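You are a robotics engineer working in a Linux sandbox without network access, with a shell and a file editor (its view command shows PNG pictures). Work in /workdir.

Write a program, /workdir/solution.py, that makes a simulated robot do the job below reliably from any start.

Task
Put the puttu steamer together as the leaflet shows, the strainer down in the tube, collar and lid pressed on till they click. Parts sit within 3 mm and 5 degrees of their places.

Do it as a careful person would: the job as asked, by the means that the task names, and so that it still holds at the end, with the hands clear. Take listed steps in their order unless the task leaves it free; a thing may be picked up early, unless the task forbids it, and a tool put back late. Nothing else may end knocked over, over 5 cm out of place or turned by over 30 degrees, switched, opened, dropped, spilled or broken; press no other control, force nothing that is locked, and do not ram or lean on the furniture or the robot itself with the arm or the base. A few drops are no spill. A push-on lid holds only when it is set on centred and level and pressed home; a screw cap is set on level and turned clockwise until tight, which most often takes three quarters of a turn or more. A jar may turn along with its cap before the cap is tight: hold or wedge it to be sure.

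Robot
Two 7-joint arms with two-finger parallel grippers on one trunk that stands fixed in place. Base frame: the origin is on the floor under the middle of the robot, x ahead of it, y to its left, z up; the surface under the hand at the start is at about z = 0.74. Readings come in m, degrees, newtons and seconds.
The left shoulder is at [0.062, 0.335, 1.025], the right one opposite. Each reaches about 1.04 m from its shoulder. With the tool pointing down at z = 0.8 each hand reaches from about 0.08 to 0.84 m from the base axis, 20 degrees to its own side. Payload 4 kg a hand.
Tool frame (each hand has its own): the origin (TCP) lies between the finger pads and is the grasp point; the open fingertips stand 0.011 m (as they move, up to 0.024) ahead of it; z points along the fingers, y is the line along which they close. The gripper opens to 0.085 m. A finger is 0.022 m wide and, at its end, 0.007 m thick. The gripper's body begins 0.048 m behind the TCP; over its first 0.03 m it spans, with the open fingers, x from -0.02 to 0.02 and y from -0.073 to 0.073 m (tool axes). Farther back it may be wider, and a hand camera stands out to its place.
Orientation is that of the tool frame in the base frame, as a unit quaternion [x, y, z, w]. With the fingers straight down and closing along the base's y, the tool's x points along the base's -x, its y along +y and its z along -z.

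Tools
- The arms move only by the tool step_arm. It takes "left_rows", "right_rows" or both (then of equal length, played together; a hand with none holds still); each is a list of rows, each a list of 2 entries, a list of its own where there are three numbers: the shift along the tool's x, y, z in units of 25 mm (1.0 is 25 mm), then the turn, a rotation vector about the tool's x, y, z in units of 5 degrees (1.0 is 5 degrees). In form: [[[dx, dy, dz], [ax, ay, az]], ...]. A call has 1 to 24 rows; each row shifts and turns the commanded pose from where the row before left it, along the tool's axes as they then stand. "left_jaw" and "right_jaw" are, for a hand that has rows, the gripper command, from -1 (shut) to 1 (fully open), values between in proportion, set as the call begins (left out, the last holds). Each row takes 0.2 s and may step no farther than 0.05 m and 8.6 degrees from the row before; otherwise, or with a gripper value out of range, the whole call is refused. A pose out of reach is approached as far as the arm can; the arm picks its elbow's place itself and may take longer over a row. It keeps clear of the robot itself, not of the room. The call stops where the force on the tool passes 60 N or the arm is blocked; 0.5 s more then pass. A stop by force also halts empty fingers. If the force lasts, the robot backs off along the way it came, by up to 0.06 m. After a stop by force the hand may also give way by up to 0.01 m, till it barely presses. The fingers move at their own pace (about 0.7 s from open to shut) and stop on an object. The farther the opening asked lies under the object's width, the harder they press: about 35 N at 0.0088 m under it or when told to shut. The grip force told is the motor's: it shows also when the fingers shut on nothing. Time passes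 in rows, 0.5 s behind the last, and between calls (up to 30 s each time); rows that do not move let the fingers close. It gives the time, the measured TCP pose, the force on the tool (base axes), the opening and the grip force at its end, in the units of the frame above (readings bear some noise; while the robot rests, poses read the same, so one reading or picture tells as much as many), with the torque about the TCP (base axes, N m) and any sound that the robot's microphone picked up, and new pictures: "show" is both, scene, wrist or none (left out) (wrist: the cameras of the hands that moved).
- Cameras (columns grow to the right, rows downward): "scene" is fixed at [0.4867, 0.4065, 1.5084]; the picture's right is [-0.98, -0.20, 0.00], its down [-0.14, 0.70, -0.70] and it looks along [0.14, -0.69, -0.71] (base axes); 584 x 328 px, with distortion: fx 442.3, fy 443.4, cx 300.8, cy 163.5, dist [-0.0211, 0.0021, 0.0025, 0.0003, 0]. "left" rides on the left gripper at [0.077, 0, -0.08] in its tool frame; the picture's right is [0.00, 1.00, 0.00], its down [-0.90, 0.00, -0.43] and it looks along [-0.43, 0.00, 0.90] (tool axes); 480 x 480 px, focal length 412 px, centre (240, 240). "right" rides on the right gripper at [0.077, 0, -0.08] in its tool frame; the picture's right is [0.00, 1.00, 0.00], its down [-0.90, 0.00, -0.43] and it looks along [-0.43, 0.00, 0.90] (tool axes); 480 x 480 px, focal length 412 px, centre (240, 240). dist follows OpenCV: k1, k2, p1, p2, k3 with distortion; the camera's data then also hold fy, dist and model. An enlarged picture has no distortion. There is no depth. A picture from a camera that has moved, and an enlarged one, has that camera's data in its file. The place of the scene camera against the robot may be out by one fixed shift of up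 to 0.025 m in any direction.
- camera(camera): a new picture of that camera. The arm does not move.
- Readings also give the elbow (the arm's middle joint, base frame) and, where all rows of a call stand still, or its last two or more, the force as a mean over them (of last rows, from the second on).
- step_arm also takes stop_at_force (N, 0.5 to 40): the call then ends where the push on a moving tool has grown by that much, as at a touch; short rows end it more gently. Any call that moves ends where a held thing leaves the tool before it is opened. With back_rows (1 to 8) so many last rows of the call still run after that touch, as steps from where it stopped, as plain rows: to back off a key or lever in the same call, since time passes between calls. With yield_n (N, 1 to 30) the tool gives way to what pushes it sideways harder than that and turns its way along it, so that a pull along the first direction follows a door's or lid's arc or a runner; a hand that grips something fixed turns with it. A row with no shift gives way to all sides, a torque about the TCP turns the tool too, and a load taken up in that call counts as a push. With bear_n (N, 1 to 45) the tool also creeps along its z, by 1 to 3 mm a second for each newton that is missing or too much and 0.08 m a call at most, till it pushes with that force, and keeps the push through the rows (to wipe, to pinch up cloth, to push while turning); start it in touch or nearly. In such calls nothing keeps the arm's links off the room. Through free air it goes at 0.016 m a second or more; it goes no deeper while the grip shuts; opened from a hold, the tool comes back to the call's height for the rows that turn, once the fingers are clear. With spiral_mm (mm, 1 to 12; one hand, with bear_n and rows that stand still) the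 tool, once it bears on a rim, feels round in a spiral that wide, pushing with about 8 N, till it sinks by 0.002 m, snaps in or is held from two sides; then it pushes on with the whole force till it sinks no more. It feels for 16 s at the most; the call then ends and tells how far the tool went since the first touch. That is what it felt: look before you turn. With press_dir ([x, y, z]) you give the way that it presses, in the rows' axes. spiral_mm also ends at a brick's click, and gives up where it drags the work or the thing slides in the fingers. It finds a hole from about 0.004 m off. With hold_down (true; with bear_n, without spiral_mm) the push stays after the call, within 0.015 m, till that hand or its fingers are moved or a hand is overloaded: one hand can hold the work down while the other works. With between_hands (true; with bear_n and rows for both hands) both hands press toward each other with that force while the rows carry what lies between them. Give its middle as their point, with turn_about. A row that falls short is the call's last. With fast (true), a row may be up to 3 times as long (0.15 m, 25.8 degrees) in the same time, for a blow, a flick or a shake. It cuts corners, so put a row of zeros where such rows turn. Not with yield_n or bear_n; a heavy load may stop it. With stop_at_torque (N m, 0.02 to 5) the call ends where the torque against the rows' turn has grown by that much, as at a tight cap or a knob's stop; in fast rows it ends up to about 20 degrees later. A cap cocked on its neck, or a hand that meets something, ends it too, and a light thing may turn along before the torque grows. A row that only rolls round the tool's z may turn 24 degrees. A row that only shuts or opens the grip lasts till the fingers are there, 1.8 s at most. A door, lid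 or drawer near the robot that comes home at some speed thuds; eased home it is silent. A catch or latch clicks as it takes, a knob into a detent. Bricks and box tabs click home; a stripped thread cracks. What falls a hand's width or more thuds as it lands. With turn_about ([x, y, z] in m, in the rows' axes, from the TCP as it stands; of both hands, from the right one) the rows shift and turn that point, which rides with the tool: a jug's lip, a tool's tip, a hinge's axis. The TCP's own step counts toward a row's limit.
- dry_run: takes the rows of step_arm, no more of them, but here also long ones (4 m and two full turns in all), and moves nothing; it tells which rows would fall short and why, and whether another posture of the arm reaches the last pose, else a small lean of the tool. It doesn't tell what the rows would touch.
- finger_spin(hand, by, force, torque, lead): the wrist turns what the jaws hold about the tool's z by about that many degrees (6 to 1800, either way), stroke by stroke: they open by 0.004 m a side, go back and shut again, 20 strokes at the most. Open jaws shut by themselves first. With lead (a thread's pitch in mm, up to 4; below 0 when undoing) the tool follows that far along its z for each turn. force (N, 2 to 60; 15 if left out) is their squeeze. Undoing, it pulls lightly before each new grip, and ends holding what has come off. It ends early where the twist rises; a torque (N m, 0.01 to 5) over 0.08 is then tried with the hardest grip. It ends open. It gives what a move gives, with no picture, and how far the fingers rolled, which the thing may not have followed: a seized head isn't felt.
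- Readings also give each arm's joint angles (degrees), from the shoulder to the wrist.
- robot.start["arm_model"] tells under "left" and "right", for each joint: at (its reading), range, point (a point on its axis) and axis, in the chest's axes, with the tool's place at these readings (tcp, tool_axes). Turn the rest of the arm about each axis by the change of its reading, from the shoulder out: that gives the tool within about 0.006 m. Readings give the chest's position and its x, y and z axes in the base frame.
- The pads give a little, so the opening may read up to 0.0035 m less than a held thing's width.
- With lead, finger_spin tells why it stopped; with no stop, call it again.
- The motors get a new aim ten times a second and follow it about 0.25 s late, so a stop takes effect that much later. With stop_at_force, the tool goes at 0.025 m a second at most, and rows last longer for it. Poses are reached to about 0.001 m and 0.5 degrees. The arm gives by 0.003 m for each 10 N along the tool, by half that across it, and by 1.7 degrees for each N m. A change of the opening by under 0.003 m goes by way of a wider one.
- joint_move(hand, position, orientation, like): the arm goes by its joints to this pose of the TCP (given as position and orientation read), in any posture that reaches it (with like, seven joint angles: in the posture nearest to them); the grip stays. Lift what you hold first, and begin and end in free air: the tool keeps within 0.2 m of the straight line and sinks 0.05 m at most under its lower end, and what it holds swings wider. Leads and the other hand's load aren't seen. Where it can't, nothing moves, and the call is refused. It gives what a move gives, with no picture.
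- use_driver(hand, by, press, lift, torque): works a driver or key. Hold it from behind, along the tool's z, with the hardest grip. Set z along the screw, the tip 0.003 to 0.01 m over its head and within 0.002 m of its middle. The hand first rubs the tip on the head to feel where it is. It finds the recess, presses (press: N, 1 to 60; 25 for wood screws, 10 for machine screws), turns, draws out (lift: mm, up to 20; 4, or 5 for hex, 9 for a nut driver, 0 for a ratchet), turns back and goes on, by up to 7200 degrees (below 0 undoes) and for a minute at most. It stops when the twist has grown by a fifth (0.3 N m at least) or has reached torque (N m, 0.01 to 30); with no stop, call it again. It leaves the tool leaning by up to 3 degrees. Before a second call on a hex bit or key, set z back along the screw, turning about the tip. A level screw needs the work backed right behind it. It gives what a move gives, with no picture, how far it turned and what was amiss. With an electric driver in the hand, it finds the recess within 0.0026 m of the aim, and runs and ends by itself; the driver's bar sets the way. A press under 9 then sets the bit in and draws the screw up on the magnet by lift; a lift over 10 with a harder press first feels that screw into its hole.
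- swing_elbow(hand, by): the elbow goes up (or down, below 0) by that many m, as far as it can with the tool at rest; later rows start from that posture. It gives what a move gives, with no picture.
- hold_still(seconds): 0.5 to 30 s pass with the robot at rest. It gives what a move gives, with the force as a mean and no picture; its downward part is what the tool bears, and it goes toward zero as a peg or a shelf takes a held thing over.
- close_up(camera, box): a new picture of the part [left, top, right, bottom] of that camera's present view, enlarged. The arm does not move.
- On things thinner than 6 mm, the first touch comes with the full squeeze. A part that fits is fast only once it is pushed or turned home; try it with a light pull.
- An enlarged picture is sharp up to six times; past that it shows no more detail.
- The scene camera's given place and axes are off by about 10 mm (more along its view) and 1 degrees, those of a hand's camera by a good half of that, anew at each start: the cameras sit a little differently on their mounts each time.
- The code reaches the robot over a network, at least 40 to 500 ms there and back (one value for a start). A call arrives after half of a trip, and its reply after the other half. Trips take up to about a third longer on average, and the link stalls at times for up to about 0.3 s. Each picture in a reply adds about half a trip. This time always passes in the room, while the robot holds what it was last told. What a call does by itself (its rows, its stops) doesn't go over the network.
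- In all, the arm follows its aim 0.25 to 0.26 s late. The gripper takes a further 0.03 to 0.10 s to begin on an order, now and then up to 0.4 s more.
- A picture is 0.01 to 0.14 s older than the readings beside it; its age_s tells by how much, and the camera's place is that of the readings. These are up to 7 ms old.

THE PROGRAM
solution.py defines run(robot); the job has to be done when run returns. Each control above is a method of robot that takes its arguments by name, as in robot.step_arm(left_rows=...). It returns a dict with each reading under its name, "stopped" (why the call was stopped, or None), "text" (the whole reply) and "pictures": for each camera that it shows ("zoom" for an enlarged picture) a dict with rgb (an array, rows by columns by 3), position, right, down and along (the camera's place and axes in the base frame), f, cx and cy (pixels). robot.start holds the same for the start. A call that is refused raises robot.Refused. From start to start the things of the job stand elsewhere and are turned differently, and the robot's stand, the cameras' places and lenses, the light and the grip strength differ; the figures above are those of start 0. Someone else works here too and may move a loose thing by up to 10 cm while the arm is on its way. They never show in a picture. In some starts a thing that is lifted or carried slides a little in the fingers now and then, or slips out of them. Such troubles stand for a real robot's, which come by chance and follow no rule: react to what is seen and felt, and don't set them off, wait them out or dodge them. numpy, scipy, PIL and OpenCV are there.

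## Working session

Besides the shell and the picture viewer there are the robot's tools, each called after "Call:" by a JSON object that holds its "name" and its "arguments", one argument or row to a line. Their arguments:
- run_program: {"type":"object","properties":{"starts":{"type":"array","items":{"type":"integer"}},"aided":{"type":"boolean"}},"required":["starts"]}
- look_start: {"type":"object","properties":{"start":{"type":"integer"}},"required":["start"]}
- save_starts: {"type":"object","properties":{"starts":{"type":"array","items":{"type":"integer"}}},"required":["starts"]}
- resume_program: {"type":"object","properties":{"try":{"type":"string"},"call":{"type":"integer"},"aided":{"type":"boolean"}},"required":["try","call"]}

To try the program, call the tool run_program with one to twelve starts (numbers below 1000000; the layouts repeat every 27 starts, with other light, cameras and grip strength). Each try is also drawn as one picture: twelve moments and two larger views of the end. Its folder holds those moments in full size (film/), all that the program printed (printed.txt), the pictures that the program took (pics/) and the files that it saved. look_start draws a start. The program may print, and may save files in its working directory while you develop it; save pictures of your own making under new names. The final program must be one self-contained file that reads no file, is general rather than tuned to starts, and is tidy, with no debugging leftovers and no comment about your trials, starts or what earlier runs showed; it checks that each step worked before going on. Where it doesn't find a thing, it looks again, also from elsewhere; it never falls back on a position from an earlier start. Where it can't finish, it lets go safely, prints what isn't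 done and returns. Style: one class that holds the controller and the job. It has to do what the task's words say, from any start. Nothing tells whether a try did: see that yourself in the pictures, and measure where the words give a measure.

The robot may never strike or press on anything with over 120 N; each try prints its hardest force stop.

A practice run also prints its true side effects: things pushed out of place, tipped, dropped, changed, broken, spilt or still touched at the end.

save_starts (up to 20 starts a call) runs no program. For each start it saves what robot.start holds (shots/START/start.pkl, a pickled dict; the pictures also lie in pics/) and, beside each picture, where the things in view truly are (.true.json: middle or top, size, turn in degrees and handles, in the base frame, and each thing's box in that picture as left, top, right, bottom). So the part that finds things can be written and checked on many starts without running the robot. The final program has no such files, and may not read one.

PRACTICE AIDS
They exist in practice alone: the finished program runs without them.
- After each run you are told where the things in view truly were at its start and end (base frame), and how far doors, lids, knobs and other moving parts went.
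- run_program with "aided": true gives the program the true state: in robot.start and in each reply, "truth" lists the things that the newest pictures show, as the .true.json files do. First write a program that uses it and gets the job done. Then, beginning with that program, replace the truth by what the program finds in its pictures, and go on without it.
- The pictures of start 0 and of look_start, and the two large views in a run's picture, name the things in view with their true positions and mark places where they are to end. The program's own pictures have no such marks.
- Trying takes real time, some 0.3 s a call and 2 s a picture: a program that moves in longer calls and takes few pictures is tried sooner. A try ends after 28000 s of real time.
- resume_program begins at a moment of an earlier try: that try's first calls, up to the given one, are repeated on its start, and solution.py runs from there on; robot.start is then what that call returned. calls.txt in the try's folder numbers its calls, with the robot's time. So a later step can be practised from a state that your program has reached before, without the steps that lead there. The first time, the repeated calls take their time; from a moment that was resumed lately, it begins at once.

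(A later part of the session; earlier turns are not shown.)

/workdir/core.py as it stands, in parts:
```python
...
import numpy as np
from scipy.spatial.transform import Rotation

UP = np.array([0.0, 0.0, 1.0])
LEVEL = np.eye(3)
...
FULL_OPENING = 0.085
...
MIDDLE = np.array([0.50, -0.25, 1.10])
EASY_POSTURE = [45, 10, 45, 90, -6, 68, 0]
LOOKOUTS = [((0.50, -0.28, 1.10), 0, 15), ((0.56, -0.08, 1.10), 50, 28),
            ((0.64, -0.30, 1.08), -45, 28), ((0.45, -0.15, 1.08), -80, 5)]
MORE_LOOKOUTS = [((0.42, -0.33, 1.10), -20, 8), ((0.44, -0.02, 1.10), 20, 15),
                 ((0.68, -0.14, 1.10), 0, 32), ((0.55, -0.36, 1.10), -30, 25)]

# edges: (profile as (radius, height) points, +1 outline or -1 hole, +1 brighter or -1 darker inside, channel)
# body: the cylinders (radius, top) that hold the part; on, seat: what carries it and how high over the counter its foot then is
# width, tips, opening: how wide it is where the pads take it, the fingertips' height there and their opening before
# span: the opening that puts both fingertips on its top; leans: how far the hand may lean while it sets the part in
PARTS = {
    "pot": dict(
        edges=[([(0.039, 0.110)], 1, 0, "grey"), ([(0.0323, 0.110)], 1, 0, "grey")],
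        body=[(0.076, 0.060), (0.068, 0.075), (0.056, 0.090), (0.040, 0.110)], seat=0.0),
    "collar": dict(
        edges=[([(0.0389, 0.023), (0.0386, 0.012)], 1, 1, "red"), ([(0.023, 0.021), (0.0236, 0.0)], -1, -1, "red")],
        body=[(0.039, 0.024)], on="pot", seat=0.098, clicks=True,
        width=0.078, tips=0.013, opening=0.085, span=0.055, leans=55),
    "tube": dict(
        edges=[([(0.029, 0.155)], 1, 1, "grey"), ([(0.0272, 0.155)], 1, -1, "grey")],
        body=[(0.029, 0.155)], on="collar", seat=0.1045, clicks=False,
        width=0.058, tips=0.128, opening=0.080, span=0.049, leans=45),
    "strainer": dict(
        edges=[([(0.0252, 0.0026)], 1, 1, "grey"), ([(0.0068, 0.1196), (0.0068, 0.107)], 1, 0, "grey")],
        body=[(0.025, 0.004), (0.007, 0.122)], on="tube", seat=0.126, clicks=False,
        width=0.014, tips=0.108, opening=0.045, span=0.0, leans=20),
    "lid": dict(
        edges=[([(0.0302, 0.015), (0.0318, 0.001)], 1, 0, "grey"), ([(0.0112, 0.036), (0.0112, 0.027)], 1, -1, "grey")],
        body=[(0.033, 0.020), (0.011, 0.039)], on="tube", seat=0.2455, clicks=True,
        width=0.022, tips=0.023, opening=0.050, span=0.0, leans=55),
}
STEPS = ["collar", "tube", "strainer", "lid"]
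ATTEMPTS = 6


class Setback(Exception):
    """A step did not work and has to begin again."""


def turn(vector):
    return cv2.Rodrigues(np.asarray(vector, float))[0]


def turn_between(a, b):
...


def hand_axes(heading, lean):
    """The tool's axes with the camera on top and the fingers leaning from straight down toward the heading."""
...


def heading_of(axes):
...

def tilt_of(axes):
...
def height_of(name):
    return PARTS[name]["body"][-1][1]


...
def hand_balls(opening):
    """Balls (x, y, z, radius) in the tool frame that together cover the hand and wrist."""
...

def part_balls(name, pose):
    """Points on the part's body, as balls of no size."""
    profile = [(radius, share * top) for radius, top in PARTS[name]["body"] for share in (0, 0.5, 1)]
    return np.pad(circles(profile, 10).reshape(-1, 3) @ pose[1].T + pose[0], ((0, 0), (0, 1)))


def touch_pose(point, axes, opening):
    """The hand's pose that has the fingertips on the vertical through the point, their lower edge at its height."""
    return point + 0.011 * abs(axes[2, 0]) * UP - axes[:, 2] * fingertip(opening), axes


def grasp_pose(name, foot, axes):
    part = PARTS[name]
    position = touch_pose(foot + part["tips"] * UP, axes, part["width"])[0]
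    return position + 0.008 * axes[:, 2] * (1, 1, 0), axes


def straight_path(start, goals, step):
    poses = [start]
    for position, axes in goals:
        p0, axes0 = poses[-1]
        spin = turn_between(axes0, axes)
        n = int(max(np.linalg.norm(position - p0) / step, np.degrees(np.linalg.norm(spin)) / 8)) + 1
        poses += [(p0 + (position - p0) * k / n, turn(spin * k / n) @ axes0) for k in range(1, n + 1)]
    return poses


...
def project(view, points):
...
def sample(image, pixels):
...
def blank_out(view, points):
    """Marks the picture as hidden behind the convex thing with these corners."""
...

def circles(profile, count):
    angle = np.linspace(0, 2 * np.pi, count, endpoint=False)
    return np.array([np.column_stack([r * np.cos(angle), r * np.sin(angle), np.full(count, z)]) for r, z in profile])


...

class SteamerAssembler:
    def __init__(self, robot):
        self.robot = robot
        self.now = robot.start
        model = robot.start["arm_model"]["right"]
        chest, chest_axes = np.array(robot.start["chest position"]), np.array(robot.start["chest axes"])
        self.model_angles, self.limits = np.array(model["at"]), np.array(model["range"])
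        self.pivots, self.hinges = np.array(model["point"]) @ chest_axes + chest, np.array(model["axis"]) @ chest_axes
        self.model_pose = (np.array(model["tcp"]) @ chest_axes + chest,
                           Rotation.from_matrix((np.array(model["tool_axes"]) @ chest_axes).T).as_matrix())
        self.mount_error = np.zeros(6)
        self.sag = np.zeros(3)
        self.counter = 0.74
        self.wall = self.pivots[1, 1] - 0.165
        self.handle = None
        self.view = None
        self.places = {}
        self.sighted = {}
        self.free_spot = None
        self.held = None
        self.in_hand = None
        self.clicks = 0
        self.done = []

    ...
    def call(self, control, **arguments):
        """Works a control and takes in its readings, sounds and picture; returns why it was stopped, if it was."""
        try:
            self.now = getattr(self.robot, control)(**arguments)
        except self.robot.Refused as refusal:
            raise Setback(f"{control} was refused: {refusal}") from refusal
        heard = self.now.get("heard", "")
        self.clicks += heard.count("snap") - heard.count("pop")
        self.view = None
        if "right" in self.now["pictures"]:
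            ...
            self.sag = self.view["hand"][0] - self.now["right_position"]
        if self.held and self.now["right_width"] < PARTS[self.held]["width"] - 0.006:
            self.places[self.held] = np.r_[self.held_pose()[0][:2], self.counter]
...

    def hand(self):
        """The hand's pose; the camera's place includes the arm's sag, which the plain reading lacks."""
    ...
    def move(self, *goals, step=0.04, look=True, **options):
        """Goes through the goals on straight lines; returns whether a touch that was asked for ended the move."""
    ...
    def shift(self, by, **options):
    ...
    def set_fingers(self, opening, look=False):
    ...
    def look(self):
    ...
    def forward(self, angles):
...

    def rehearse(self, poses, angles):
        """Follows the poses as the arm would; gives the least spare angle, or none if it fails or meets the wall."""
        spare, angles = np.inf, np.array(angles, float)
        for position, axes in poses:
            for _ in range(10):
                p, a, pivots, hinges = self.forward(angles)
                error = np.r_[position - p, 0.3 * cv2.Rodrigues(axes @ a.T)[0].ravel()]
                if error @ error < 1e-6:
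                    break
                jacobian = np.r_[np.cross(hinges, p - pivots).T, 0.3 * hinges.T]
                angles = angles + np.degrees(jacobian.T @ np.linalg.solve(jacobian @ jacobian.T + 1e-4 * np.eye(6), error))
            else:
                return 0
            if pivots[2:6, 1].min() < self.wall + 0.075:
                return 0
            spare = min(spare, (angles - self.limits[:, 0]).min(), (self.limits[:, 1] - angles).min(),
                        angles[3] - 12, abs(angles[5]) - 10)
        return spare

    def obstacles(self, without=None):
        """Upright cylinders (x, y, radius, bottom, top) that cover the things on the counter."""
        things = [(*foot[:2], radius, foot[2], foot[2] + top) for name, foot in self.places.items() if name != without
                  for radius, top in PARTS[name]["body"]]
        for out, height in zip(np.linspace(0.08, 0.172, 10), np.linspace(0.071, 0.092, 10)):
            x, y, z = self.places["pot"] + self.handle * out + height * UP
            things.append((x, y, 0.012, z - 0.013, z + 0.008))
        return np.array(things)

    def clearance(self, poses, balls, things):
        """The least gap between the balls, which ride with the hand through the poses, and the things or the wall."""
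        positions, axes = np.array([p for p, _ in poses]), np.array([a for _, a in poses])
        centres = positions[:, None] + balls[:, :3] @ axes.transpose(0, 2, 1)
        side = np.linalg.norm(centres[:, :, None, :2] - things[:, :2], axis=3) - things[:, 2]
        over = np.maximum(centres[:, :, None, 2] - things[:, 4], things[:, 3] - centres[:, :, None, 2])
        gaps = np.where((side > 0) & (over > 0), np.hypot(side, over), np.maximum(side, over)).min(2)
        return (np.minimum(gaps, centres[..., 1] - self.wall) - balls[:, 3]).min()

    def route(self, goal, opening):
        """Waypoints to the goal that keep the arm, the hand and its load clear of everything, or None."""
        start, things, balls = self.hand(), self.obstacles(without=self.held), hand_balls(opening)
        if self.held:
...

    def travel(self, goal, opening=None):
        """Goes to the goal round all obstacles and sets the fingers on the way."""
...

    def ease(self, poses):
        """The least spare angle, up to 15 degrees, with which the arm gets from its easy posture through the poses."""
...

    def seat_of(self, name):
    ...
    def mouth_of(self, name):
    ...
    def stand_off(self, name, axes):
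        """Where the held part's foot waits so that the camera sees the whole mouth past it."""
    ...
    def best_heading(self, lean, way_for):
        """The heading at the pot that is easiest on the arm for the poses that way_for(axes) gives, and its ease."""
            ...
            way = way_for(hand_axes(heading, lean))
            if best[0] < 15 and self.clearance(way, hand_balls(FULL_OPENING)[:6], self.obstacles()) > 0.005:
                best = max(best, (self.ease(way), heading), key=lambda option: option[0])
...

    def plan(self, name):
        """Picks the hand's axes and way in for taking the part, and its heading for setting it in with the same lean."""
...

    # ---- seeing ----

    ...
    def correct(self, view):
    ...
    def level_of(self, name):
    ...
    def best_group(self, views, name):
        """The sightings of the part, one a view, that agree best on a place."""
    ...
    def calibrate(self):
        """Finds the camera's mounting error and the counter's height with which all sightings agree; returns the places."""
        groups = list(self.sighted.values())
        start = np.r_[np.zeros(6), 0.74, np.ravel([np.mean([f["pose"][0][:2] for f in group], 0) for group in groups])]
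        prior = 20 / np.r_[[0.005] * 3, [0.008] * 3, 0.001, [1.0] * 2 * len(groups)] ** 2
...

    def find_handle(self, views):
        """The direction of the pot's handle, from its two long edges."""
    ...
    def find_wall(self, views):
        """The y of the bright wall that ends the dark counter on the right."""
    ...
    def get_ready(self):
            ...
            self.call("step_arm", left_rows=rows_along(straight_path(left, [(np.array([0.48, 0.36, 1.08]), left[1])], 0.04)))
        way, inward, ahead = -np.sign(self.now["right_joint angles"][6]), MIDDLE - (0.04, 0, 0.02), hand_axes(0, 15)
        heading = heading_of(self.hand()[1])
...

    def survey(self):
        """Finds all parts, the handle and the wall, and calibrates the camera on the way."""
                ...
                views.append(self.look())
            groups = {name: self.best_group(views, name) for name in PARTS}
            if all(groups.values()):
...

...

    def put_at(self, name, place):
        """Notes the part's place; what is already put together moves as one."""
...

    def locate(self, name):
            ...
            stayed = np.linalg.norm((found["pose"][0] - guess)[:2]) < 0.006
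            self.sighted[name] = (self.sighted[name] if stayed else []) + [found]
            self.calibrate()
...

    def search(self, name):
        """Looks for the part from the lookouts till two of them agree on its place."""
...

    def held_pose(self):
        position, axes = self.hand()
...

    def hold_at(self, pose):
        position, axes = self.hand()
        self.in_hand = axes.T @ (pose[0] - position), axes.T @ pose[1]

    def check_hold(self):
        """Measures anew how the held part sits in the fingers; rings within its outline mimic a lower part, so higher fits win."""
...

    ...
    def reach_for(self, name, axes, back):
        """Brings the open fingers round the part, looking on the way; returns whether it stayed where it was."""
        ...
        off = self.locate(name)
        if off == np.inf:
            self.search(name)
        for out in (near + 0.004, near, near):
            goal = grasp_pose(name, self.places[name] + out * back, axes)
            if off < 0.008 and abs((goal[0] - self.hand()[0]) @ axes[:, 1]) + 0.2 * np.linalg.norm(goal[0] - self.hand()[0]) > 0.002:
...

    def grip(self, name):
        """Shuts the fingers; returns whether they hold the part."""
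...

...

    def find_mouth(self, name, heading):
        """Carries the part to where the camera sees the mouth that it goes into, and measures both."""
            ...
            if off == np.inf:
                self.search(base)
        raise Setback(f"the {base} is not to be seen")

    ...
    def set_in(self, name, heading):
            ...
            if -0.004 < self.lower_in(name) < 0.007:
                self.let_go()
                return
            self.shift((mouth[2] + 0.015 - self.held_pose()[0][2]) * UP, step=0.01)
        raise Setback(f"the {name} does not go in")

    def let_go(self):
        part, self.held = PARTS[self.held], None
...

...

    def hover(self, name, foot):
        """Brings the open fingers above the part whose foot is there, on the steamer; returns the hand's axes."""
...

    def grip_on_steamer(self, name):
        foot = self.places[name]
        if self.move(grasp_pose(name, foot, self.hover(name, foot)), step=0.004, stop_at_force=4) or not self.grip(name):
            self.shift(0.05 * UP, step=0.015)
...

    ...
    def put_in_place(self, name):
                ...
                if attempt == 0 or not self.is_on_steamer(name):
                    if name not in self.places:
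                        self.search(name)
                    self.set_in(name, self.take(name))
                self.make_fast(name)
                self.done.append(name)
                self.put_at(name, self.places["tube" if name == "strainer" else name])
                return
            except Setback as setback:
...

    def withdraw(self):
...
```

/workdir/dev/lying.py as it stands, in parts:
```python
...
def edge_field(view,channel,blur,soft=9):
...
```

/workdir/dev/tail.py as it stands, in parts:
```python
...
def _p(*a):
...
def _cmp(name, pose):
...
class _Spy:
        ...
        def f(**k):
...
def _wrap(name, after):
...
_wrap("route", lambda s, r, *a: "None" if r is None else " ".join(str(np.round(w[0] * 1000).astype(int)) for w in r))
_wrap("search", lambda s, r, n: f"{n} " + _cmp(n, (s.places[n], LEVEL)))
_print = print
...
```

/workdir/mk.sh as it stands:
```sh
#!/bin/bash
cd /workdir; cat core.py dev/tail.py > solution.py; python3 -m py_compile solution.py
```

View /workdir/dev/v.png

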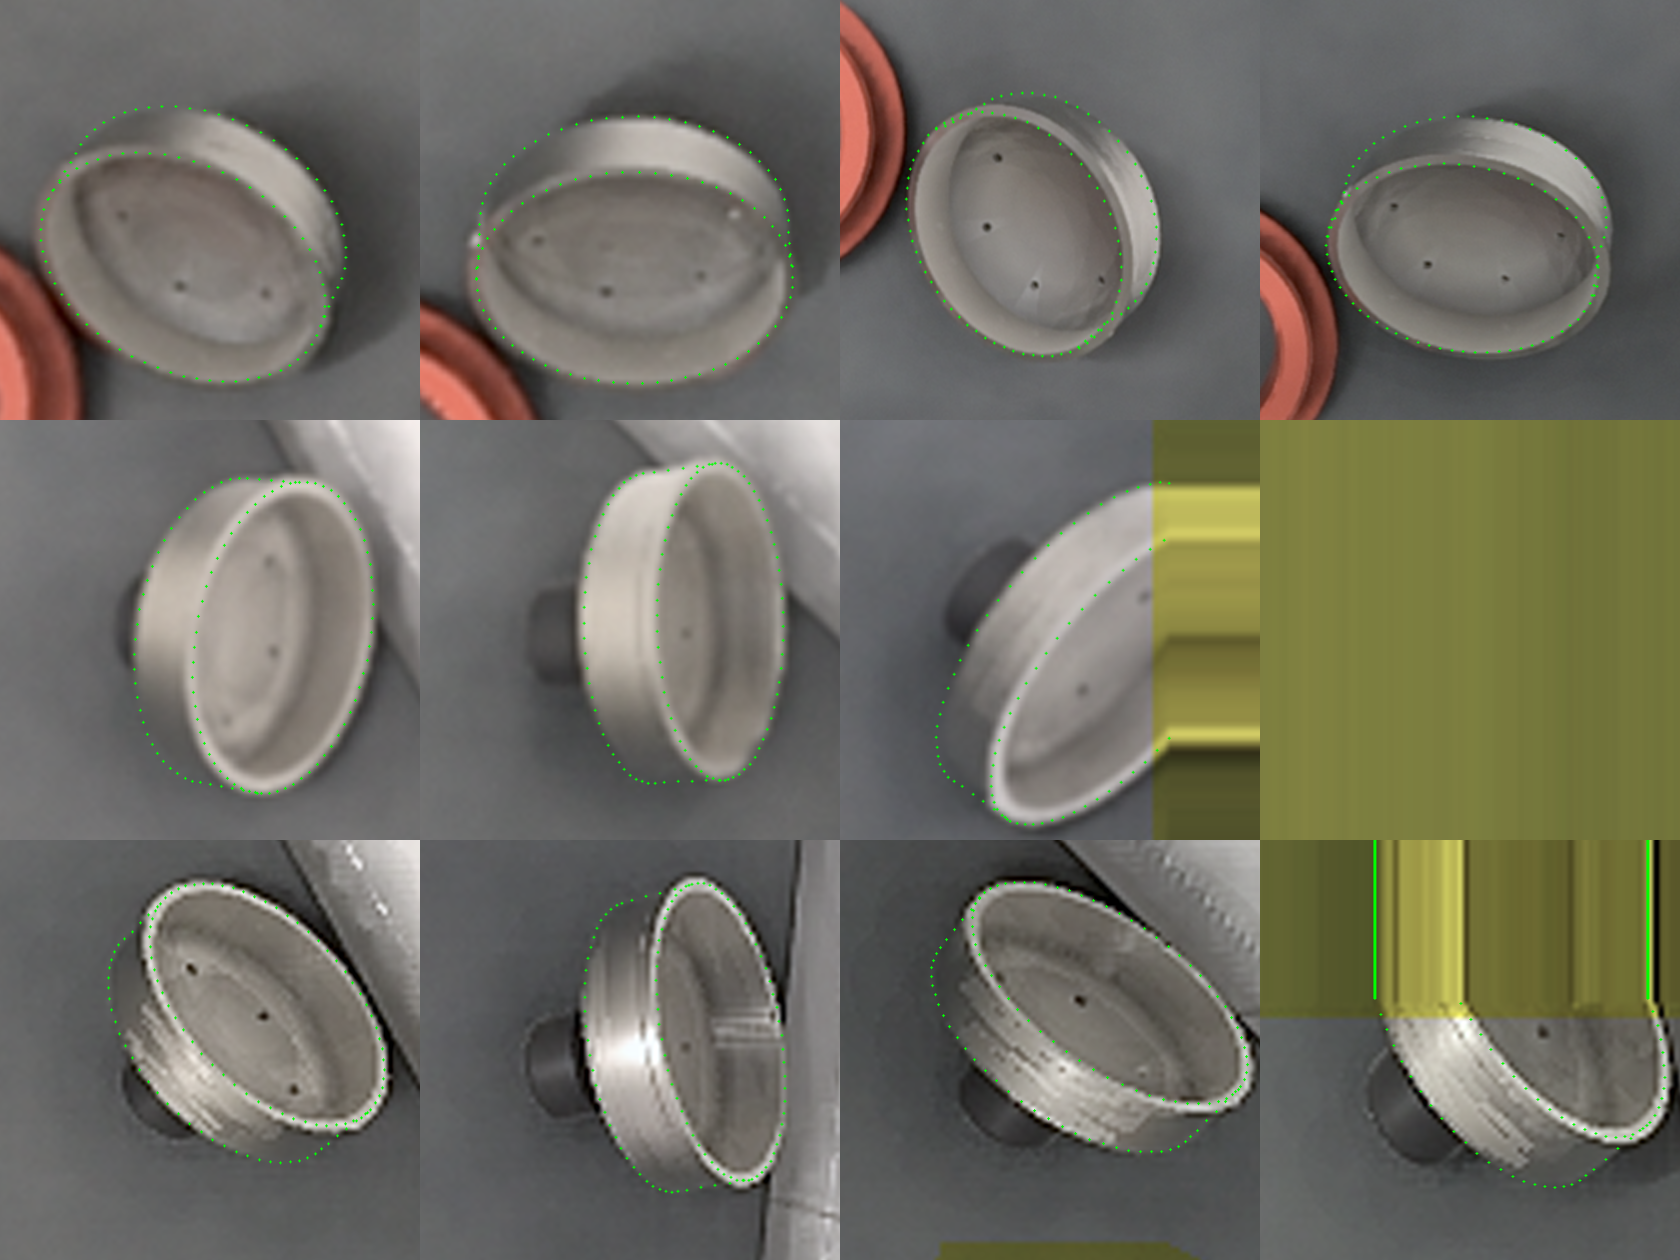

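```bash
cd /workdir; cp core.py dev/core_017.py; python3 - <<'EOT'
s=open('core.py').read()
def rep(a,b,n=1):
    global s
    assert s.count(a)==n,(a,s.count(a))
    s=s.replace(a,b)
def between(a,b,new):
    global s
    i=s.index(a); j=s.index(b,i); s=s[:i]+new+s[j:]

rep("from scipy.spatial.transform import Rotation\n","from scipy.spatial.distance import cdist\nfrom scipy.spatial.transform import Rotation\n")
between("# edges: (profile","class Setback",'''# edges: (profile as (radius, height) points, +1 outline or -1 hole, +1 brighter or -1 darker inside, channel)
# body: the cylinders (radius, bottom, top) that make up the part
# on, seat: what carries it and how high over the counter its foot then is
# width, tips, opening: how wide it is where the pads take it, the fingertips' height there and their opening before
# span: the opening that puts both fingertips on its top; leans: how far the hand may lean while it sets the part in
# rests: (tilt, height of its middle) for each way that it can lie; settles: the tilt from which it falls back upright
# across: (width, heights along its axis, slant of the pads to that axis as a sine) for taking it when it lies
PARTS = {
    "pot": dict(
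        edges=[([(0.039, 0.110)], 1, 0, "grey"), ([(0.0323, 0.110)], 1, 0, "grey")],
        body=[(0.076, 0, 0.060), (0.068, 0.060, 0.075), (0.056, 0.075, 0.090), (0.040, 0.090, 0.110)], seat=0.0),
    "collar": dict(
        edges=[([(0.0389, 0.023), (0.0386, 0.012)], 1, 1, "red"), ([(0.023, 0.021), (0.0236, 0.0)], -1, -1, "red")],
        body=[(0.032, 0, 0.012), (0.039, 0.012, 0.024)], on="pot", seat=0.098, clicks=True,
        width=0.078, tips=0.013, opening=0.085, span=0.055, leans=55,
        rests=[(90, 0.039), (180, 0.012)], settles=75, across=(0.078, [0.018], 0.05)),
    "tube": dict(
        edges=[([(0.029, 0.155)], 1, 1, "grey"), ([(0.0272, 0.155)], 1, -1, "grey")],
        body=[(0.023, 0, 0.018), (0.029, 0.018, 0.155)], on="collar", seat=0.1045, clicks=False,
        width=0.058, tips=0.128, opening=0.080, span=0.049, leans=45,
        rests=[(90, 0.029)], settles=4, across=(0.058, [0.135, 0.11, 0.085, 0.06], 0.05)),
    "strainer": dict(
        edges=[([(0.0252, 0.0026)], 1, 1, "grey"), ([(0.0068, 0.1196), (0.0068, 0.107)], 1, 0, "grey")],
        body=[(0.025, 0, 0.003), (0.0027, 0.003, 0.106), (0.007, 0.106, 0.122)], on="tube", seat=0.126, clicks=False,
        width=0.014, tips=0.108, opening=0.045, span=0.0, leans=20,
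        rests=[(99, 0.016)], settles=8, across=(0.0054, [0.08, 0.06, 0.04], 0.05)),
    "lid": dict(
        edges=[([(0.0302, 0.015), (0.0318, 0.001)], 1, 0, "grey"), ([(0.0112, 0.036), (0.0112, 0.027)], 1, -1, "grey")],
        body=[(0.0315, 0, 0.015), (0.011, 0.026, 0.039)], on="tube", seat=0.2455, clicks=True,
        width=0.022, tips=0.023, opening=0.050, span=0.0, leans=55,
        rests=[(133, 0.020)], settles=50, across=(0.062, [0.007], 0.55)),
}
STEPS = ["collar", "tube", "strainer", "lid"]
ATTEMPTS = 10


''')
rep('return PARTS[name]["body"][-1][1]','return PARTS[name]["body"][-1][2]')
between("def part_balls","def touch_pose",'''def part_balls(name, pose):
    """Points on the part's body, as balls of no size."""
    profile = [(radius, z) for radius, bottom, top in PARTS[name]["body"] for z in np.r_[np.arange(bottom, top, 0.03), top]]
    return np.pad(circles(profile, 12).reshape(-1, 3) @ pose[1].T + pose[0], ((0, 0), (0, 1)))


def cylinders(name, foot):
    """The upright part as cylinders (x, y, radius, bottom, top)."""
    return [(foot[0], foot[1], radius, foot[2] + bottom, foot[2] + top) for radius, bottom, top in PARTS[name]["body"]]


def distances(points, things):
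    """How far each point is from the nearest of the upright cylinders; below zero within one."""
    side = cdist(points[:, :2], things[:, :2]) - things[:, 2]
    over = np.maximum(points[:, 2:] - things[:, 4], things[:, 3] - points[:, 2:])
    return np.where((side > 0) & (over > 0), np.sqrt(side ** 2 + over ** 2), np.maximum(side, over)).min(1)


def seen_from(frame, pose):
    return frame[1].T @ (pose[0] - frame[0]), frame[1].T @ pose[1]


''')
between("def grasp_pose","def straight_path",'''def pinch_pose(point, axes, width):
    """The hand's pose that has the pads on the vertical through the point, their lower edge at its height."""
    return touch_pose(point, axes, width)[0] + 0.008 * axes[:, 2] * (1, 1, 0), axes


def grasp_pose(name, foot, axes):
    return pinch_pose(foot + PARTS[name]["tips"] * UP, axes, PARTS[name]["width"])


''')
rep('''def circles(profile, count):''','''def blank_part(view, name, pose):
    for radius, bottom, top in PARTS[name]["body"]:
        blank_out(view, circles([(radius + 0.003, bottom), (radius + 0.003, top)], 24).reshape(-1, 3) @ pose[1].T + pose[0])


def circles(profile, count):''')
rep('''class SteamerAssembler:
''','''def edge_field(view, name, blur):
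    """At each pixel the direction of the edges round it, as a vector of twice their angle, and whether it is free."""
    image = view[PARTS[name]["edges"][0][3]]
    gx, gy = cv2.Sobel(image, -1, 1, 0) / 8, cv2.Sobel(image, -1, 0, 1) / 8
    field = np.dstack([gy ** 2 - gx ** 2, -2 * gx * gy]) * (view["free"] / (gx ** 2 + gy ** 2 + 9))[..., None]
    return np.dstack([cv2.GaussianBlur(field, (0, 0), blur), view["free"]]).astype(np.float32)


def wire_frame(name, gap):
    """Rows (point, direction, end that must face the camera) along the part's flanks and rims, seen from its +y."""
    rows = []
    for radius, bottom, top in PARTS[name]["body"]:
        rows += [(x, 0, z, 0, 0, 1, 0) for x in (-radius, radius) for z in np.arange(bottom + gap / 2, top, gap)]
        rows += [(x, y, z, -y, x, 0, end * (y < 0)) for z, end in ((bottom, -1), (top, 1))
                 for x, y, _ in circles([(radius, 0)], int(6.3 * radius / gap) + 1)[0]]
    return (np.array(rows) - (0, 0, height_of(name) / 2, 0, 0, 0, 0)).astype(np.float32)


def wire_match(view, field, wire, states):
    """For each state (middle, yaw, tilt) of the part, the share of its wire frame that lies on edges, and that is in view."""
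    yaw, tilt = states[:, 3:].T
    middle = ((states[:, :3] - view["place"]) @ view["axes"]).astype(np.float32)
    axis = (np.column_stack([np.sin(tilt) * np.cos(yaw), np.sin(tilt) * np.sin(yaw), np.cos(tilt)]) @ view["axes"]).astype(np.float32)
    side = np.cross(axis, middle)
    side /= np.linalg.norm(side, axis=1, keepdims=True).clip(1e-6)
    frame = np.stack([side, np.cross(axis, side), axis], 2)
    points, along = frame @ wire[:, :3].T + middle[..., None], frame @ wire[:, 3:6].T
    rays = points[:, :2] / points[:, 2:].clip(1e-3)
    dx, dy = (along[:, :2] - rays * along[:, 2:]).transpose(1, 0, 2)
    cosine, sine, free = sample(field, view["centre"] + view["f"] * rays.transpose(0, 2, 1)).transpose(2, 0, 1)
    facing = wire[:, 6] * (axis * middle).sum(1, keepdims=True) <= 0
    match = (cosine * (dx ** 2 - dy ** 2) + sine * 2 * dx * dy) / (dx ** 2 + dy ** 2 + 1e-12)
    return (np.array([match * free, free]) * facing).sum(2) / facing.sum(1)


def best_state(views, name, states):
    """Refines the likeliest of the part's states, coarse to fine; gives the best and its merit."""
    nudges = np.array(list(product((0, -0.01, 0.01), (0, -0.01, 0.01), [0], (0, -0.21, 0.21), [0])))
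    for size, keep in ((1, 500), (0.5, 200), (0.25, 40), (0.12, 20), (0.06, 1)):
        fields = [edge_field(view, name, max(4 * size, 0.7)) for view in views]
        wire = wire_frame(name, 0.012 if size > 0.4 else 0.005)
        tries = states[:, None] + size * nudges[:1 if len(states) > 500 else None]
        match, shown = np.hstack([sum(wire_match(view, field, wire, batch) for view, field in zip(views, fields))
                                  for batch in np.array_split(tries.reshape(-1, 5), tries.size // 20000 + 1)])
        merits = (match / np.maximum(shown, min(1.5, 0.6 * len(views)))).reshape(len(states), -1)
        best = np.argsort(-merits.max(1))[:keep]
        states = tries[best, merits[best].argmax(1)]
    return states[0], merits.max()


def pose_of(name, state):
    axes = Rotation.from_euler("ZY", state[3:]).as_matrix()
    return state[:3] - axes[:, 2] * height_of(name) / 2, axes


def stands_out(view):
    """Where the picture is much brighter or more coloured than the counter."""
    bright, dull = cv2.blur(view["rgb"].max(2), (3, 3)), cv2.blur(view["rgb"].min(2), (3, 3))
    return ((bright > 1.8 * np.percentile(bright, 35)) | (bright - dull > 0.25 * (bright + 10))).astype(np.uint8)


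class SteamerAssembler:
''')
rep('''        self.sighted = {}
        self.free_spot = None
        self.held = None
''','''        self.sighted = {}
        self.sighted_before = []
        self.clutter = []
        self.held = None
        self.grip_width = 0
''')
rep('''self.now["right_width"] < PARTS[self.held]["width"] - 0.006:''','''self.now["right_width"] < max(self.grip_width - 0.005, self.grip_width / 2):''')

between("    def rehearse","    def travel",'''    def rehearse(self, poses, angles):
        """Follows the poses as the arm would; gives the least spare angle, or none if it fails or meets something."""
        spare, angles, forearms = np.inf, np.array(angles, float), []
        for position, axes in poses:
            for _ in range(10):
                p, a, pivots, hinges = self.forward(angles)
                error = np.r_[position - p, 0.3 * cv2.Rodrigues(axes @ a.T)[0].ravel()]
                if error @ error < 1e-6:
                    break
                jacobian = np.r_[np.cross(hinges, p - pivots).T, 0.3 * hinges.T]
                angles = angles + np.degrees(jacobian.T @ np.linalg.solve(jacobian @ jacobian.T + 1e-4 * np.eye(6), error))
            else:
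                return 0
            room = min(pivots[3, 1] - 0.095, pivots[5, 1] - 0.075) - self.wall
            if forearms and room < min(last_room, 0):
                return 0
            last_room = room - 0.002
            forearms.append(np.linspace(pivots[3], pivots[5], 7)[3:])
            spare = min(spare, (angles - self.limits[:, 0]).min(), (self.limits[:, 1] - angles).min(),
                        angles[3] - 12, abs(angles[5]) - 10)
        return spare if room > 0 and distances(np.vstack(forearms), self.obstacles(without=self.held)).min() > 0.07 else 0

    def obstacles(self, without=None):
        """Upright cylinders (x, y, radius, bottom, top) that cover the things on the counter."""
        things = [c for name, foot in self.places.items() if name != without for c in cylinders(name, foot)]
        for out, height in zip(np.linspace(0.08, 0.172, 10), np.linspace(0.071, 0.092, 10)):
            x, y, z = self.places["pot"] + self.handle * out + height * UP
            things.append((x, y, 0.012, z - 0.013, z + 0.008))
        return np.array(things + self.clutter)

    def clearance(self, poses, balls, things):
        """At each pose, the least gap from the balls that ride with the hand to the things, the wall or the counter.

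        The counter's height is known best, so a gap to it counts fourfold.
        """
        positions, axes = np.array([p for p, _ in poses]), np.array([a for _, a in poses])
        centres = positions[:, None] + balls[:, :3] @ axes.transpose(0, 2, 1)
        gaps = np.minimum(distances(centres.reshape(-1, 3), things).reshape(len(poses), -1), centres[..., 1] - self.wall)
        return np.minimum(gaps - balls[:, 3], 4 * (centres[..., 2] - self.counter - balls[:, 3])).min(1)

    def route(self, goal, opening):
        """Waypoints to the goal that keep the arm, the hand and its load clear of everything, or None."""
        start, things, balls = self.hand(), self.obstacles(without=self.held), hand_balls(opening)
        if self.held:
            balls = np.r_[balls, part_balls(self.held, self.in_hand)]
        at_ends = self.clearance([start, goal], balls, things) - 0.002
        halfway = ((start[0] + goal[0]) / 2, turn(turn_between(start[1], goal[1]) / 2) @ start[1])
        ahead = turn(-np.radians(heading_of(goal[1])) * UP) @ goal[1]
        detours = [halfway, ((halfway[0] + MIDDLE) / 2, halfway[1]), (MIDDLE, ahead), (MIDDLE, hand_axes(0, 15))]
        levels = max(start[0][2], goal[0][2]) + np.arange(0, 0.25, 0.04)
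        upright = sorted(product((1, 0.6, 0.3), repeat=2), key=sum, reverse=True)
        for gap, z, (lift, drop), (place, axes) in product((0.025, 0.01), levels, upright, detours):
            waypoints = [(start[0] + lift * (z - start[0][2]) * UP, start[1]), (np.r_[place[:2], z], axes),
                         (goal[0] + drop * (z - goal[0][2]) * UP, goal[1]), goal]
            path = straight_path(start, waypoints, 0.015)
            near_ends = cdist([p for p, _ in path], [start[0], goal[0]]) < 0.13
            if ((self.clearance(path, balls, things) > np.where(near_ends, at_ends, gap).min(1).clip(max=gap)).all()
                    and self.rehearse(straight_path(start, waypoints, 0.05), self.now["right_joint angles"]) > 3):
                return waypoints
        return None

''')
rep('''    def ease(self, poses):''','''    def take_easy_posture(self):
        ahead = Rotation.from_matrix(hand_axes(0, 15)).as_quat().tolist()
        self.call("joint_move", hand="right", position=MIDDLE.tolist(), orientation=ahead, like=EASY_POSTURE)

    def ease(self, poses):''')
rep('''self.clearance(way, hand_balls(FULL_OPENING)[:6], self.obstacles()) > 0.005''','''self.clearance(way, hand_balls(FULL_OPENING)[:6], self.obstacles()).min() > 0.005''')
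between("    def plan(self","    # ---- seeing",'''    def easiest(self, options):
        """Of the options (merit, poses, choice), the choice that is best once the arm's ease counts too, or None."""
        best = (-np.inf, None)
        for merit, way, choice in sorted(options, key=lambda option: -option[0]):
            ease = self.ease(way) if merit + 30 > best[0] else 0
            if ease > 3 and merit + 2 * ease > best[0]:
                best = (merit + 2 * ease, choice)
        return best[1]

    def safest_grasp(self, name, pose, opening, grasps):
        """Of the grasps (merit, hand's pose, way back), the pose and way back that leave most room for hand and part."""
        things, options = self.obstacles(without=name), []
        for merit, grasp, back in grasps:
            way = straight_path((grasp[0] + 0.085 * back, grasp[1]), [grasp], 0.01)
            gap = self.clearance(way, hand_balls(opening), things).min()
            if gap > 0.001:
                load_gaps = self.clearance(way, part_balls(name, seen_from(grasp, pose)), things)
                if load_gaps[:-1].min() > min(load_gaps[-1], 0) - 0.003:
                    merit += 1500 * min(gap, 0.02) + 500 * min(load_gaps[:-1].min(), 0.01)
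                    options.append((merit, [way[0], grasp], (grasp, back)))
        choice = self.easiest(options)
        if choice is None:
            raise Setback(f"there is no safe way to take the {name}")
        return choice

    def plan(self, name):
        """Picks the hand's axes and way back for taking the part, and its heading for setting it in with the same lean."""
        part, foot, grasps, set_headings = PARTS[name], self.places[name], [], {}
        for lean in range(0, part["leans"] + 1, 5):
            set_ease, set_headings[lean] = self.best_heading(lean, lambda axes: [
                grasp_pose(name, place, axes) for place in (self.stand_off(name, axes), self.mouth_of(name), self.seat_of(name))])
            grasps += [(2 * set_ease - 20 * abs(lean - 10) / part["leans"] - 0.04 * abs(heading) - 0.1 * slant,
                        grasp_pose(name, foot, hand_axes(heading, lean)), -hand_axes(heading, slant)[:, 2])
                       for heading in range(-135, 136, 15) for slant in {0, lean, lean + 20} if set_ease > 3]
        (_, axes), back = self.safest_grasp(name, (foot, LEVEL), part["opening"], grasps)
        return axes, back, set_headings[round(180 - tilt_of(axes))]

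    def plan_lift(self, name, pose, opening):
        """Picks the hand's pose and way back for taking the fallen part so that it can then be turned upright."""
        (width, heights, slant), axis, grasps = PARTS[name]["across"], pose[1][:, 2], []
        headings = (np.degrees(np.arctan2(axis[1], axis[0])) + np.arange(0, 360, 15)) % 360 - 180
        for height, heading, lean in product(heights, headings[abs(headings) < 150], range(-45, 61, 5)):
            axes, point = hand_axes(heading, lean), pose[0] + height * axis
            grasp = pinch_pose(np.r_[point[:2], max(point[2] - 0.016, self.counter + 0.003)], axes, width)
            (position, turned), balls = seen_from(pose, grasp), hand_balls(opening)[:6]
            palm_gaps = distances(balls[:, :3] @ turned.T + position, np.array(cylinders(name, 0 * UP))) - balls[:, 3]
            if abs(axes[:, 1] @ axis) < slant and palm_gaps.min() > 0.003:
                tilt_left = min(tilt_of(hand_axes(0, other) @ turned.T) for other in range(-45, 56, 5))
                grasps += [(-0.5 * tilt_left - 30 * abs(axes[:, 1] @ axis) - 0.04 * abs(heading) + back[2], grasp, back)
                           for back in (UP, -axes[:, 2])]
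        return self.safest_grasp(name, pose, opening, grasps)

    def plan_landing(self, upright):
        """The hand's pose that has the held part on a free spot of the counter, upright enough or else as it lay."""
        name, load, things = self.held, part_balls(self.held, self.in_hand), self.obstacles(without=self.held)
        spots = np.array(list(product(np.arange(0.40, 0.61, 0.05), np.arange(self.wall + 0.14, 0.05, 0.05), [self.counter + 0.02])))
        room = distances(spots, things).clip(max=0.14)
        options = []
        for lean in range(-90, 91, 5) if upright else [np.degrees(np.arctan2(self.hand()[1][2, 0], -self.hand()[1][2, 2]))]:
            tilt = tilt_of(hand_axes(0, lean) @ self.in_hand[1])
            for i, heading in product(np.argsort(-room)[:10], range(-135, 136, 15)) if tilt < PARTS[name]["settles"] or not upright else ():
                axes = hand_axes(heading, lean)
                points = load[:, :3] @ axes.T
                pose = np.r_[spots[i, :2] - points.mean(0)[:2], self.counter - points[:, 2].min()], axes
                gap = self.clearance([pose], hand_balls(FULL_OPENING), things)[0]
                if gap > 0.015 and distances(points + pose[0], things).min() > 0.015:
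                    merit = -tilt if upright else -60 * (axes @ self.in_hand[1])[0, 2]
                    merit += 500 * min(gap, 0.04) + 200 * room[i] - 0.08 * abs(heading)
                    options.append((merit, [(pose[0] + 0.1 * UP, axes), pose], pose))
        return self.easiest(options)

''')
rep('''        groups = list(self.sighted.values())
''','''        groups = list(self.sighted.values()) + self.sighted_before
''')
between("        way, inward, ahead =","    def survey",'''        way, inward = -np.sign(self.now["right_joint angles"][6]), MIDDLE - (0.04, 0, 0.02)
        heading = heading_of(self.hand()[1])
        self.move((inward, hand_axes(heading + 25 * way, 0)), (inward, hand_axes(heading + 100 * way, 0)),
                  (MIDDLE, hand_axes(0, 15)), look=False)
        self.take_easy_posture()

''')
between('''            groups = {name: self.best_group(views, name) for name in PARTS}''',"    def put_at",'''            for _ in range(2):
                groups = {name: self.best_group(views, name) for name in PARTS}
                self.sighted = {name: group for name, group in groups.items() if group}
                if self.sighted:
                    self.places = self.calibrate()
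                for view in views:
                    self.correct(view)
            if min(map(len, groups.values())) > 1:
                break
        if "pot" not in self.places:
            raise Setback("the pot was not found")
        self.handle, self.wall = self.find_handle(views), self.find_wall(views)

    def blank_things(self, view, name, above):
        """The picture without what the load and the other things, as far as they rise over that level, hide."""
        view = dict(view)
        if self.held:
            blank_part(view, self.held, self.held_pose())
        for x, y, radius, bottom, top in self.obstacles(without=name)[:-len(self.clutter) or None]:
            points = circles([(radius, max(bottom, above)), (radius, top)], 16).reshape(-1, 3) + (x, y, 0)
            if top > above + 0.01 and ((points - view["place"]) @ view["axes"][:, 2]).min() > 0.01:
                blank_out(view, points)
        return view

    def clear_view(self, name):
        return self.blank_things(self.look(), name, self.level_of(name) + height_of(name))

''')
rep('''(self.sighted[name] if stayed else [])''','''(self.sighted.get(name, []) if stayed else [])''')
between("    def search(self","    def held_pose",'''    def look_around(self, name):
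        """Goes from lookout to lookout and yields the pictures so far."""
        hanging = np.linalg.norm(self.in_hand[0]) if self.held else 0
        lowest = max(foot[2] + height_of(other) for other, foot in self.places.items() if other != self.held) + hanging + 0.06
        views = []
        for (x, y, z), heading, lean in LOOKOUTS + MORE_LOOKOUTS:
            goal = (np.array([x, y, max(z, lowest)]), hand_axes(heading, lean))
            if self.route(goal, FULL_OPENING):
                self.travel(goal, None if self.held else FULL_OPENING)
                views.append(self.clear_view(name))
                yield views

    def search_steamer(self, name):
        """Looks for the steamer, by that part of it, till two lookouts agree on its place."""
        for views in self.look_around(name):
            group = self.best_group(views, name)
            if len(group) > 1:
                self.put_at(name, np.mean([f["pose"][0] for f in group], 0))
                self.handle = self.find_handle(views)
                return
        raise Setback(f"the {name} was not found")

    def state_on_counter(self, views, name):
        """The part's state (middle, yaw, tilt); the whole counter is combed unless it is seen to stand."""
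        group = self.best_group(views, name)
        places = np.reshape([f["pose"][0][:2] for f in group], (-1, 2))
        if (cdist(places, places) < 0.008).sum() <= len(places):
            places = np.array(list(product(np.arange(0.28, 0.89, 0.01), np.arange(self.wall, 0.25, 0.01))))
        states = [(x, y, self.counter + height, yaw, np.radians(tilt)) for tilt, height in [(0, height_of(name) / 2)] + PARTS[name]["rests"]
                  for yaw in np.radians(range(0, 360 if tilt % 180 else 1, 12)) for x, y in places]
        state, merit = best_state(views, name, np.array(states))
        if merit < 0.3:
            raise Setback(f"the {name} was not found")
        return state

    def find_clutter(self, views):
        """Thin upright cylinders over all else that stands on the counter: the space that stands out in nearly all views."""
        xs, ys, zs = np.arange(0.3, 0.95, 0.01), np.arange(self.wall + 0.02, 0.3, 0.01), np.arange(0.005, 0.2, 0.01)
        points = np.stack(np.meshgrid(xs, ys, self.counter + zs, indexing="ij"), 3).reshape(-1, len(zs), 3)
        seen, filled = 0, 0
        for view in views:
            pixels, rays = project(view, points), points - view["place"]
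            ground = view["place"] + rays * (self.counter - view["place"][2]) / rays[..., 2:]
            free = sample(view["free"], pixels) * (ground[..., 1] > self.wall) * (ground[..., 0] > 0.3)
            seen, filled = seen + free, filled + free * sample(stands_out(view), pixels)
        solid = (filled > 1) & (filled >= 0.8 * seen)
        solid &= np.cumsum(~solid, 1) < 4
        return [(*column[0, :2], 0.006, self.counter, column[kept, 2].max() + 0.005) for column, kept in zip(points, solid) if kept.any()]

    def search_counter(self, name):
        """Looks for the part from all lookouts and maps what stands round it; returns its state."""
        self.withdraw()
        self.take_easy_posture()
        views = [self.blank_things(view, name, self.counter) for view in max(self.look_around(name), key=len, default=[])]
        state = self.state_on_counter(views, name)
        for view in views:
            blank_part(view, name, pose_of(name, state))
        self.clutter = self.find_clutter(views)
        return state

''')
between("    def hold_at","    def check_hold",'''    def hold_at(self, pose):
        self.in_hand = seen_from(self.hand(), pose)

''')
rep('''        if off == np.inf:
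            self.search(name)
        for out''','''        if off == np.inf:
            del self.places[name]
            return False
        for out''')
between("    def grip(self","    def find_mouth",'''    def grip(self, name, pose, width):
        """Shuts the fingers on the part, which has that pose and width; returns whether they hold it."""
        opening = self.now["right_width"]
        self.set_fingers(0)
        if abs(self.now["right_width"] - width) > 0.004:
            self.set_fingers(opening)
            return False
        self.held, self.grip_width = name, self.now["right_width"]
        self.hold_at(pose)
        if name in self.sighted:
            self.sighted_before.append(self.sighted.pop(name))
        return True

    def stand_up(self, name, state):
        """Takes the fallen part from the counter and puts it down upright."""
        width, pose = PARTS[name]["across"][0], pose_of(name, state)
        opening = min(width + 0.024, FULL_OPENING)
        grasp, back = self.plan_lift(name, pose, opening)
        clutter = self.clutter
        self.clutter = clutter + [(x, y, 0.01, self.counter, z) for x, y, z, _ in part_balls(name, pose)]
        self.travel((grasp[0] + 0.085 * back, grasp[1]), opening)
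        self.clutter = clutter
        closer, merit = best_state([self.blank_things(self.look(), name, self.counter + 0.04)], name, state[None])
        if merit < 0.25 or np.linalg.norm(closer[:2] - state[:2]) > 0.006:
            raise Setback(f"the {name} does not lie where it was seen")
        grasp = (grasp[0] + closer[:3] - state[:3], grasp[1])
        self.move((grasp[0] + 0.03 * back, grasp[1]), step=0.015)
        touched = self.move(grasp, step=0.004, stop_at_force=4)
        gripped = not touched and self.grip(name, pose_of(name, closer), width)
        self.shift(0.07 * back, step=0.01)
        if not gripped:
            raise Setback(f"the fallen {name} could not be gripped")
        self.put_down()

    def take(self, name):
        """Picks the part up from the counter; returns the heading for setting it in."""
        for _ in range(6):
            if name not in self.places:
                state = self.search_counter(name)
                if state[4]:
                    self.stand_up(name, state)
                    continue
                self.put_at(name, state)
            axes, back, set_heading = self.plan(name)
            if self.reach_for(name, axes, back):
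                gripped = self.grip(name, (self.places[name], LEVEL), PARTS[name]["width"])
                self.shift(0.05 * back, step=0.015)
                if gripped:
                    self.check_hold()
                    return set_heading
        raise Setback(f"the {name} could not be taken")

''')
rep("self.search(base)","self.search_steamer(base)")
between("    def let_go","    def hover",'''    def let_go(self, room=0.012):
        self.held = None
        self.set_fingers(self.grip_width + room)
        self.shift(0.045 * UP, step=0.015)

    def put_down(self):
        """Stands what the hand holds on the counter; what it can't turn upright it lays down handier for the next go."""
        if not self.held:
            return
        name, standing = self.held, self.plan_landing(upright=True)
        landing = standing or self.plan_landing(upright=False)
        if landing is None:
            raise Setback(f"there is no room to put the {name} down")
        self.travel((landing[0] + 0.04 * UP, landing[1]))
        self.move((landing[0] - 0.004 * UP, landing[1]), step=0.003, stop_at_force=2)
        self.places.pop(name, None)
        if standing:
            self.put_at(name, self.held_pose()[0])
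        self.let_go(room=0.03)

''')
rep("                self.let_go()\n                return\n","                self.let_go(room=min(0.012, 0.4 * self.grip_width))\n                return\n")
rep('''        if self.move(grasp_pose(name, foot, self.hover(name, foot)), step=0.004, stop_at_force=4) or not self.grip(name):''',
'''        touched = self.move(grasp_pose(name, foot, self.hover(name, foot)), step=0.004, stop_at_force=4)
        if touched or not self.grip(name, (foot, LEVEL), PARTS[name]["width"]):''')
rep('''                    if name not in self.places:
                        self.search(name)
                    self.set_in''','''                    self.set_in''')
rep('''                self.done.append(name)
''','''                self.done.append(name)
                self.clutter = []
''')
open('core.py','w').write(s)
t=open('dev/tail.py').read()
t=t.replace('''_wrap("search", lambda s, r, n: f"{n} " + _cmp(n, (s.places[n], LEVEL)))''','''_wrap("search_steamer", lambda s, r, n: f"{n} " + _cmp(n, (s.places[n], LEVEL)))
_wrap("search_counter", lambda s, r, n: f"{n} yaw {np.degrees(r[3]):.0f} clutter {len(s.clutter)} " + _cmp(n, pose_of(n, r)))
_hl = lambda a: f"heading {heading_of(a):.0f} lean {np.degrees(np.arctan2(a[2, 0], -a[2, 2])):.0f}"
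_wrap("plan_lift", lambda s, r, n, *a: f"{n} {r[0][0] * 1000} {_hl(r[0][1])} back {r[1]}")
_wrap("plan_landing", lambda s, r, *a: "None" if r is None else f"{r[0] * 1000} {_hl(r[1])} tilt {tilt_of(r[1] @ s.in_hand[1]):.0f}")
_bs0 = best_state
def best_state(*a):
    r = _bs0(*a); _p("     best_state", a[1], len(a[0]), len(a[2]), r[0][:3] * 1000, np.degrees(r[0][3:]), f"{r[1]:.2f}"); return r''')
open('dev/tail.py','w').write(t)
EOT
./mk.sh; cat dev/t10.py; cat dev/sum.py
```

```text
from off import *
import time,json,pickle
# plan every layout from the true places
for i in range(27):
    r=Rb(); r.start=pickle.load(open(f'/workdir/shots/{i}/start.pkl','rb')); s=SteamerAssembler(r); th={}
    for c in ['scene','left','right']:
        for t in json.load(open(f'/workdir/shots/{i}/pics/000_{c}.true.json'))['things']: th[t['name']]=t
    for k,n in {"steamer pot": "pot", "steamer tube": "tube", "strainer": "strainer", "rubber collar": "collar", "steamer lid": "lid"}.items():
        t=[t for m,t in th.items() if m.endswith(k)]
        if not t: continue
        t=t[0]; c=np.array(t['centre']); c[2]=.74
        if n=='pot': c-=turn(np.radians(t['yaw'])*UP)@(.018,.0385,0); s.handle=turn(np.radians(t['yaw']+55)*UP)[:,0]
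        s.places[n]=c
    st=[t for m,t in th.items() if m.endswith('ball stem')]
    s.wall=(st[0]['centre'][1] if st else .068)-.568+.012
    o=f'{i:2d}'; t0=time.time()
    for n in STEPS:
        if n in s.places:
            try: a,b,h=s.plan(n); o+=f" | {n[:3]} h{heading_of(a):4.0f} l{180-tilt_of(a):2.0f} s{np.degrees(np.arccos(b[2])):2.0f} set{h:4.0f}"
            except Setback as e: o+=' | FAIL '+n
        s.places[n]=s.seat_of(n); s.done.append(n)
    print(o,f'{time.time()-t0:.1f}s')
import sys,glob,re,ast,numpy as np
# one line per run: outcome from truth + notable events
for d in sorted(glob.glob(f'/workdir/runs/{sys.argv[1]}_start*'),key=lambda x:int(x.split('start')[1])):
    try: T=open(d+'/dev.txt').read().split('\n')
    except FileNotFoundError: continue
    ev=[]; n=0
    for l in T:
        m=re.match(r'\[(\d+)\]',l)
        if m: n=m.group(1)
        if 'heard:' in l: ev.append(f"{n}:{l.split('heard: ')[1]}")
        if l.startswith('PRINT'): ev.append(f"{n}:!{l[6:60]}")
        if 'Error' in l: ev.append(l[:60])
        w=l.split()
        if w[:1]==['plan']: ev.append('|'+w[1][:3].upper()+f"{w[3]}/{w[5]}")
        if w[:1]==['locate'] and (w[2]=='None' or float(w[3])>3): ev.append(f"{n}:loc-{w[1][:3]}-{w[2] if w[2]=='None' else w[3]}")
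        if w[:1]==['lower_in']: ev.append(f"in{w[3]}")
        if w[:1]==['press_on']: ev.append(f"press{w[3]}")
        if w[:1]==['holds_fast']: ev.append(f"pull{w[2]}")
        if w[:1]==['inspect'] and w[2]=='None': ev.append(f"{n}:unseen")
        if w[:1]==['search']: ev.append(f"{n}:search")
        if 'saf=9' in l: ev.append('push')
        if w[:1]==['is_home'] and w[2]=='False': ev.append(f"{n}:nothome(c{w[4]})")
    e=[l for l in T if l.startswith('END')]; ok='?'
    if e:
        E=ast.literal_eval(e[0][4:]); Z=dict(collar=.850,tube=.922,strainer=.927,lid=1.005)
        ok='OK ' if all(k in E and abs(E[k][0][2]-z)<.0021 and E[k][1]<3 and np.hypot(*np.subtract(E[k][0][:2],E['collar'][0][:2]))<.0031 for k,z in Z.items()) else 'BAD'
    print(d.split('start')[1],ok,' '.join(ev))
```

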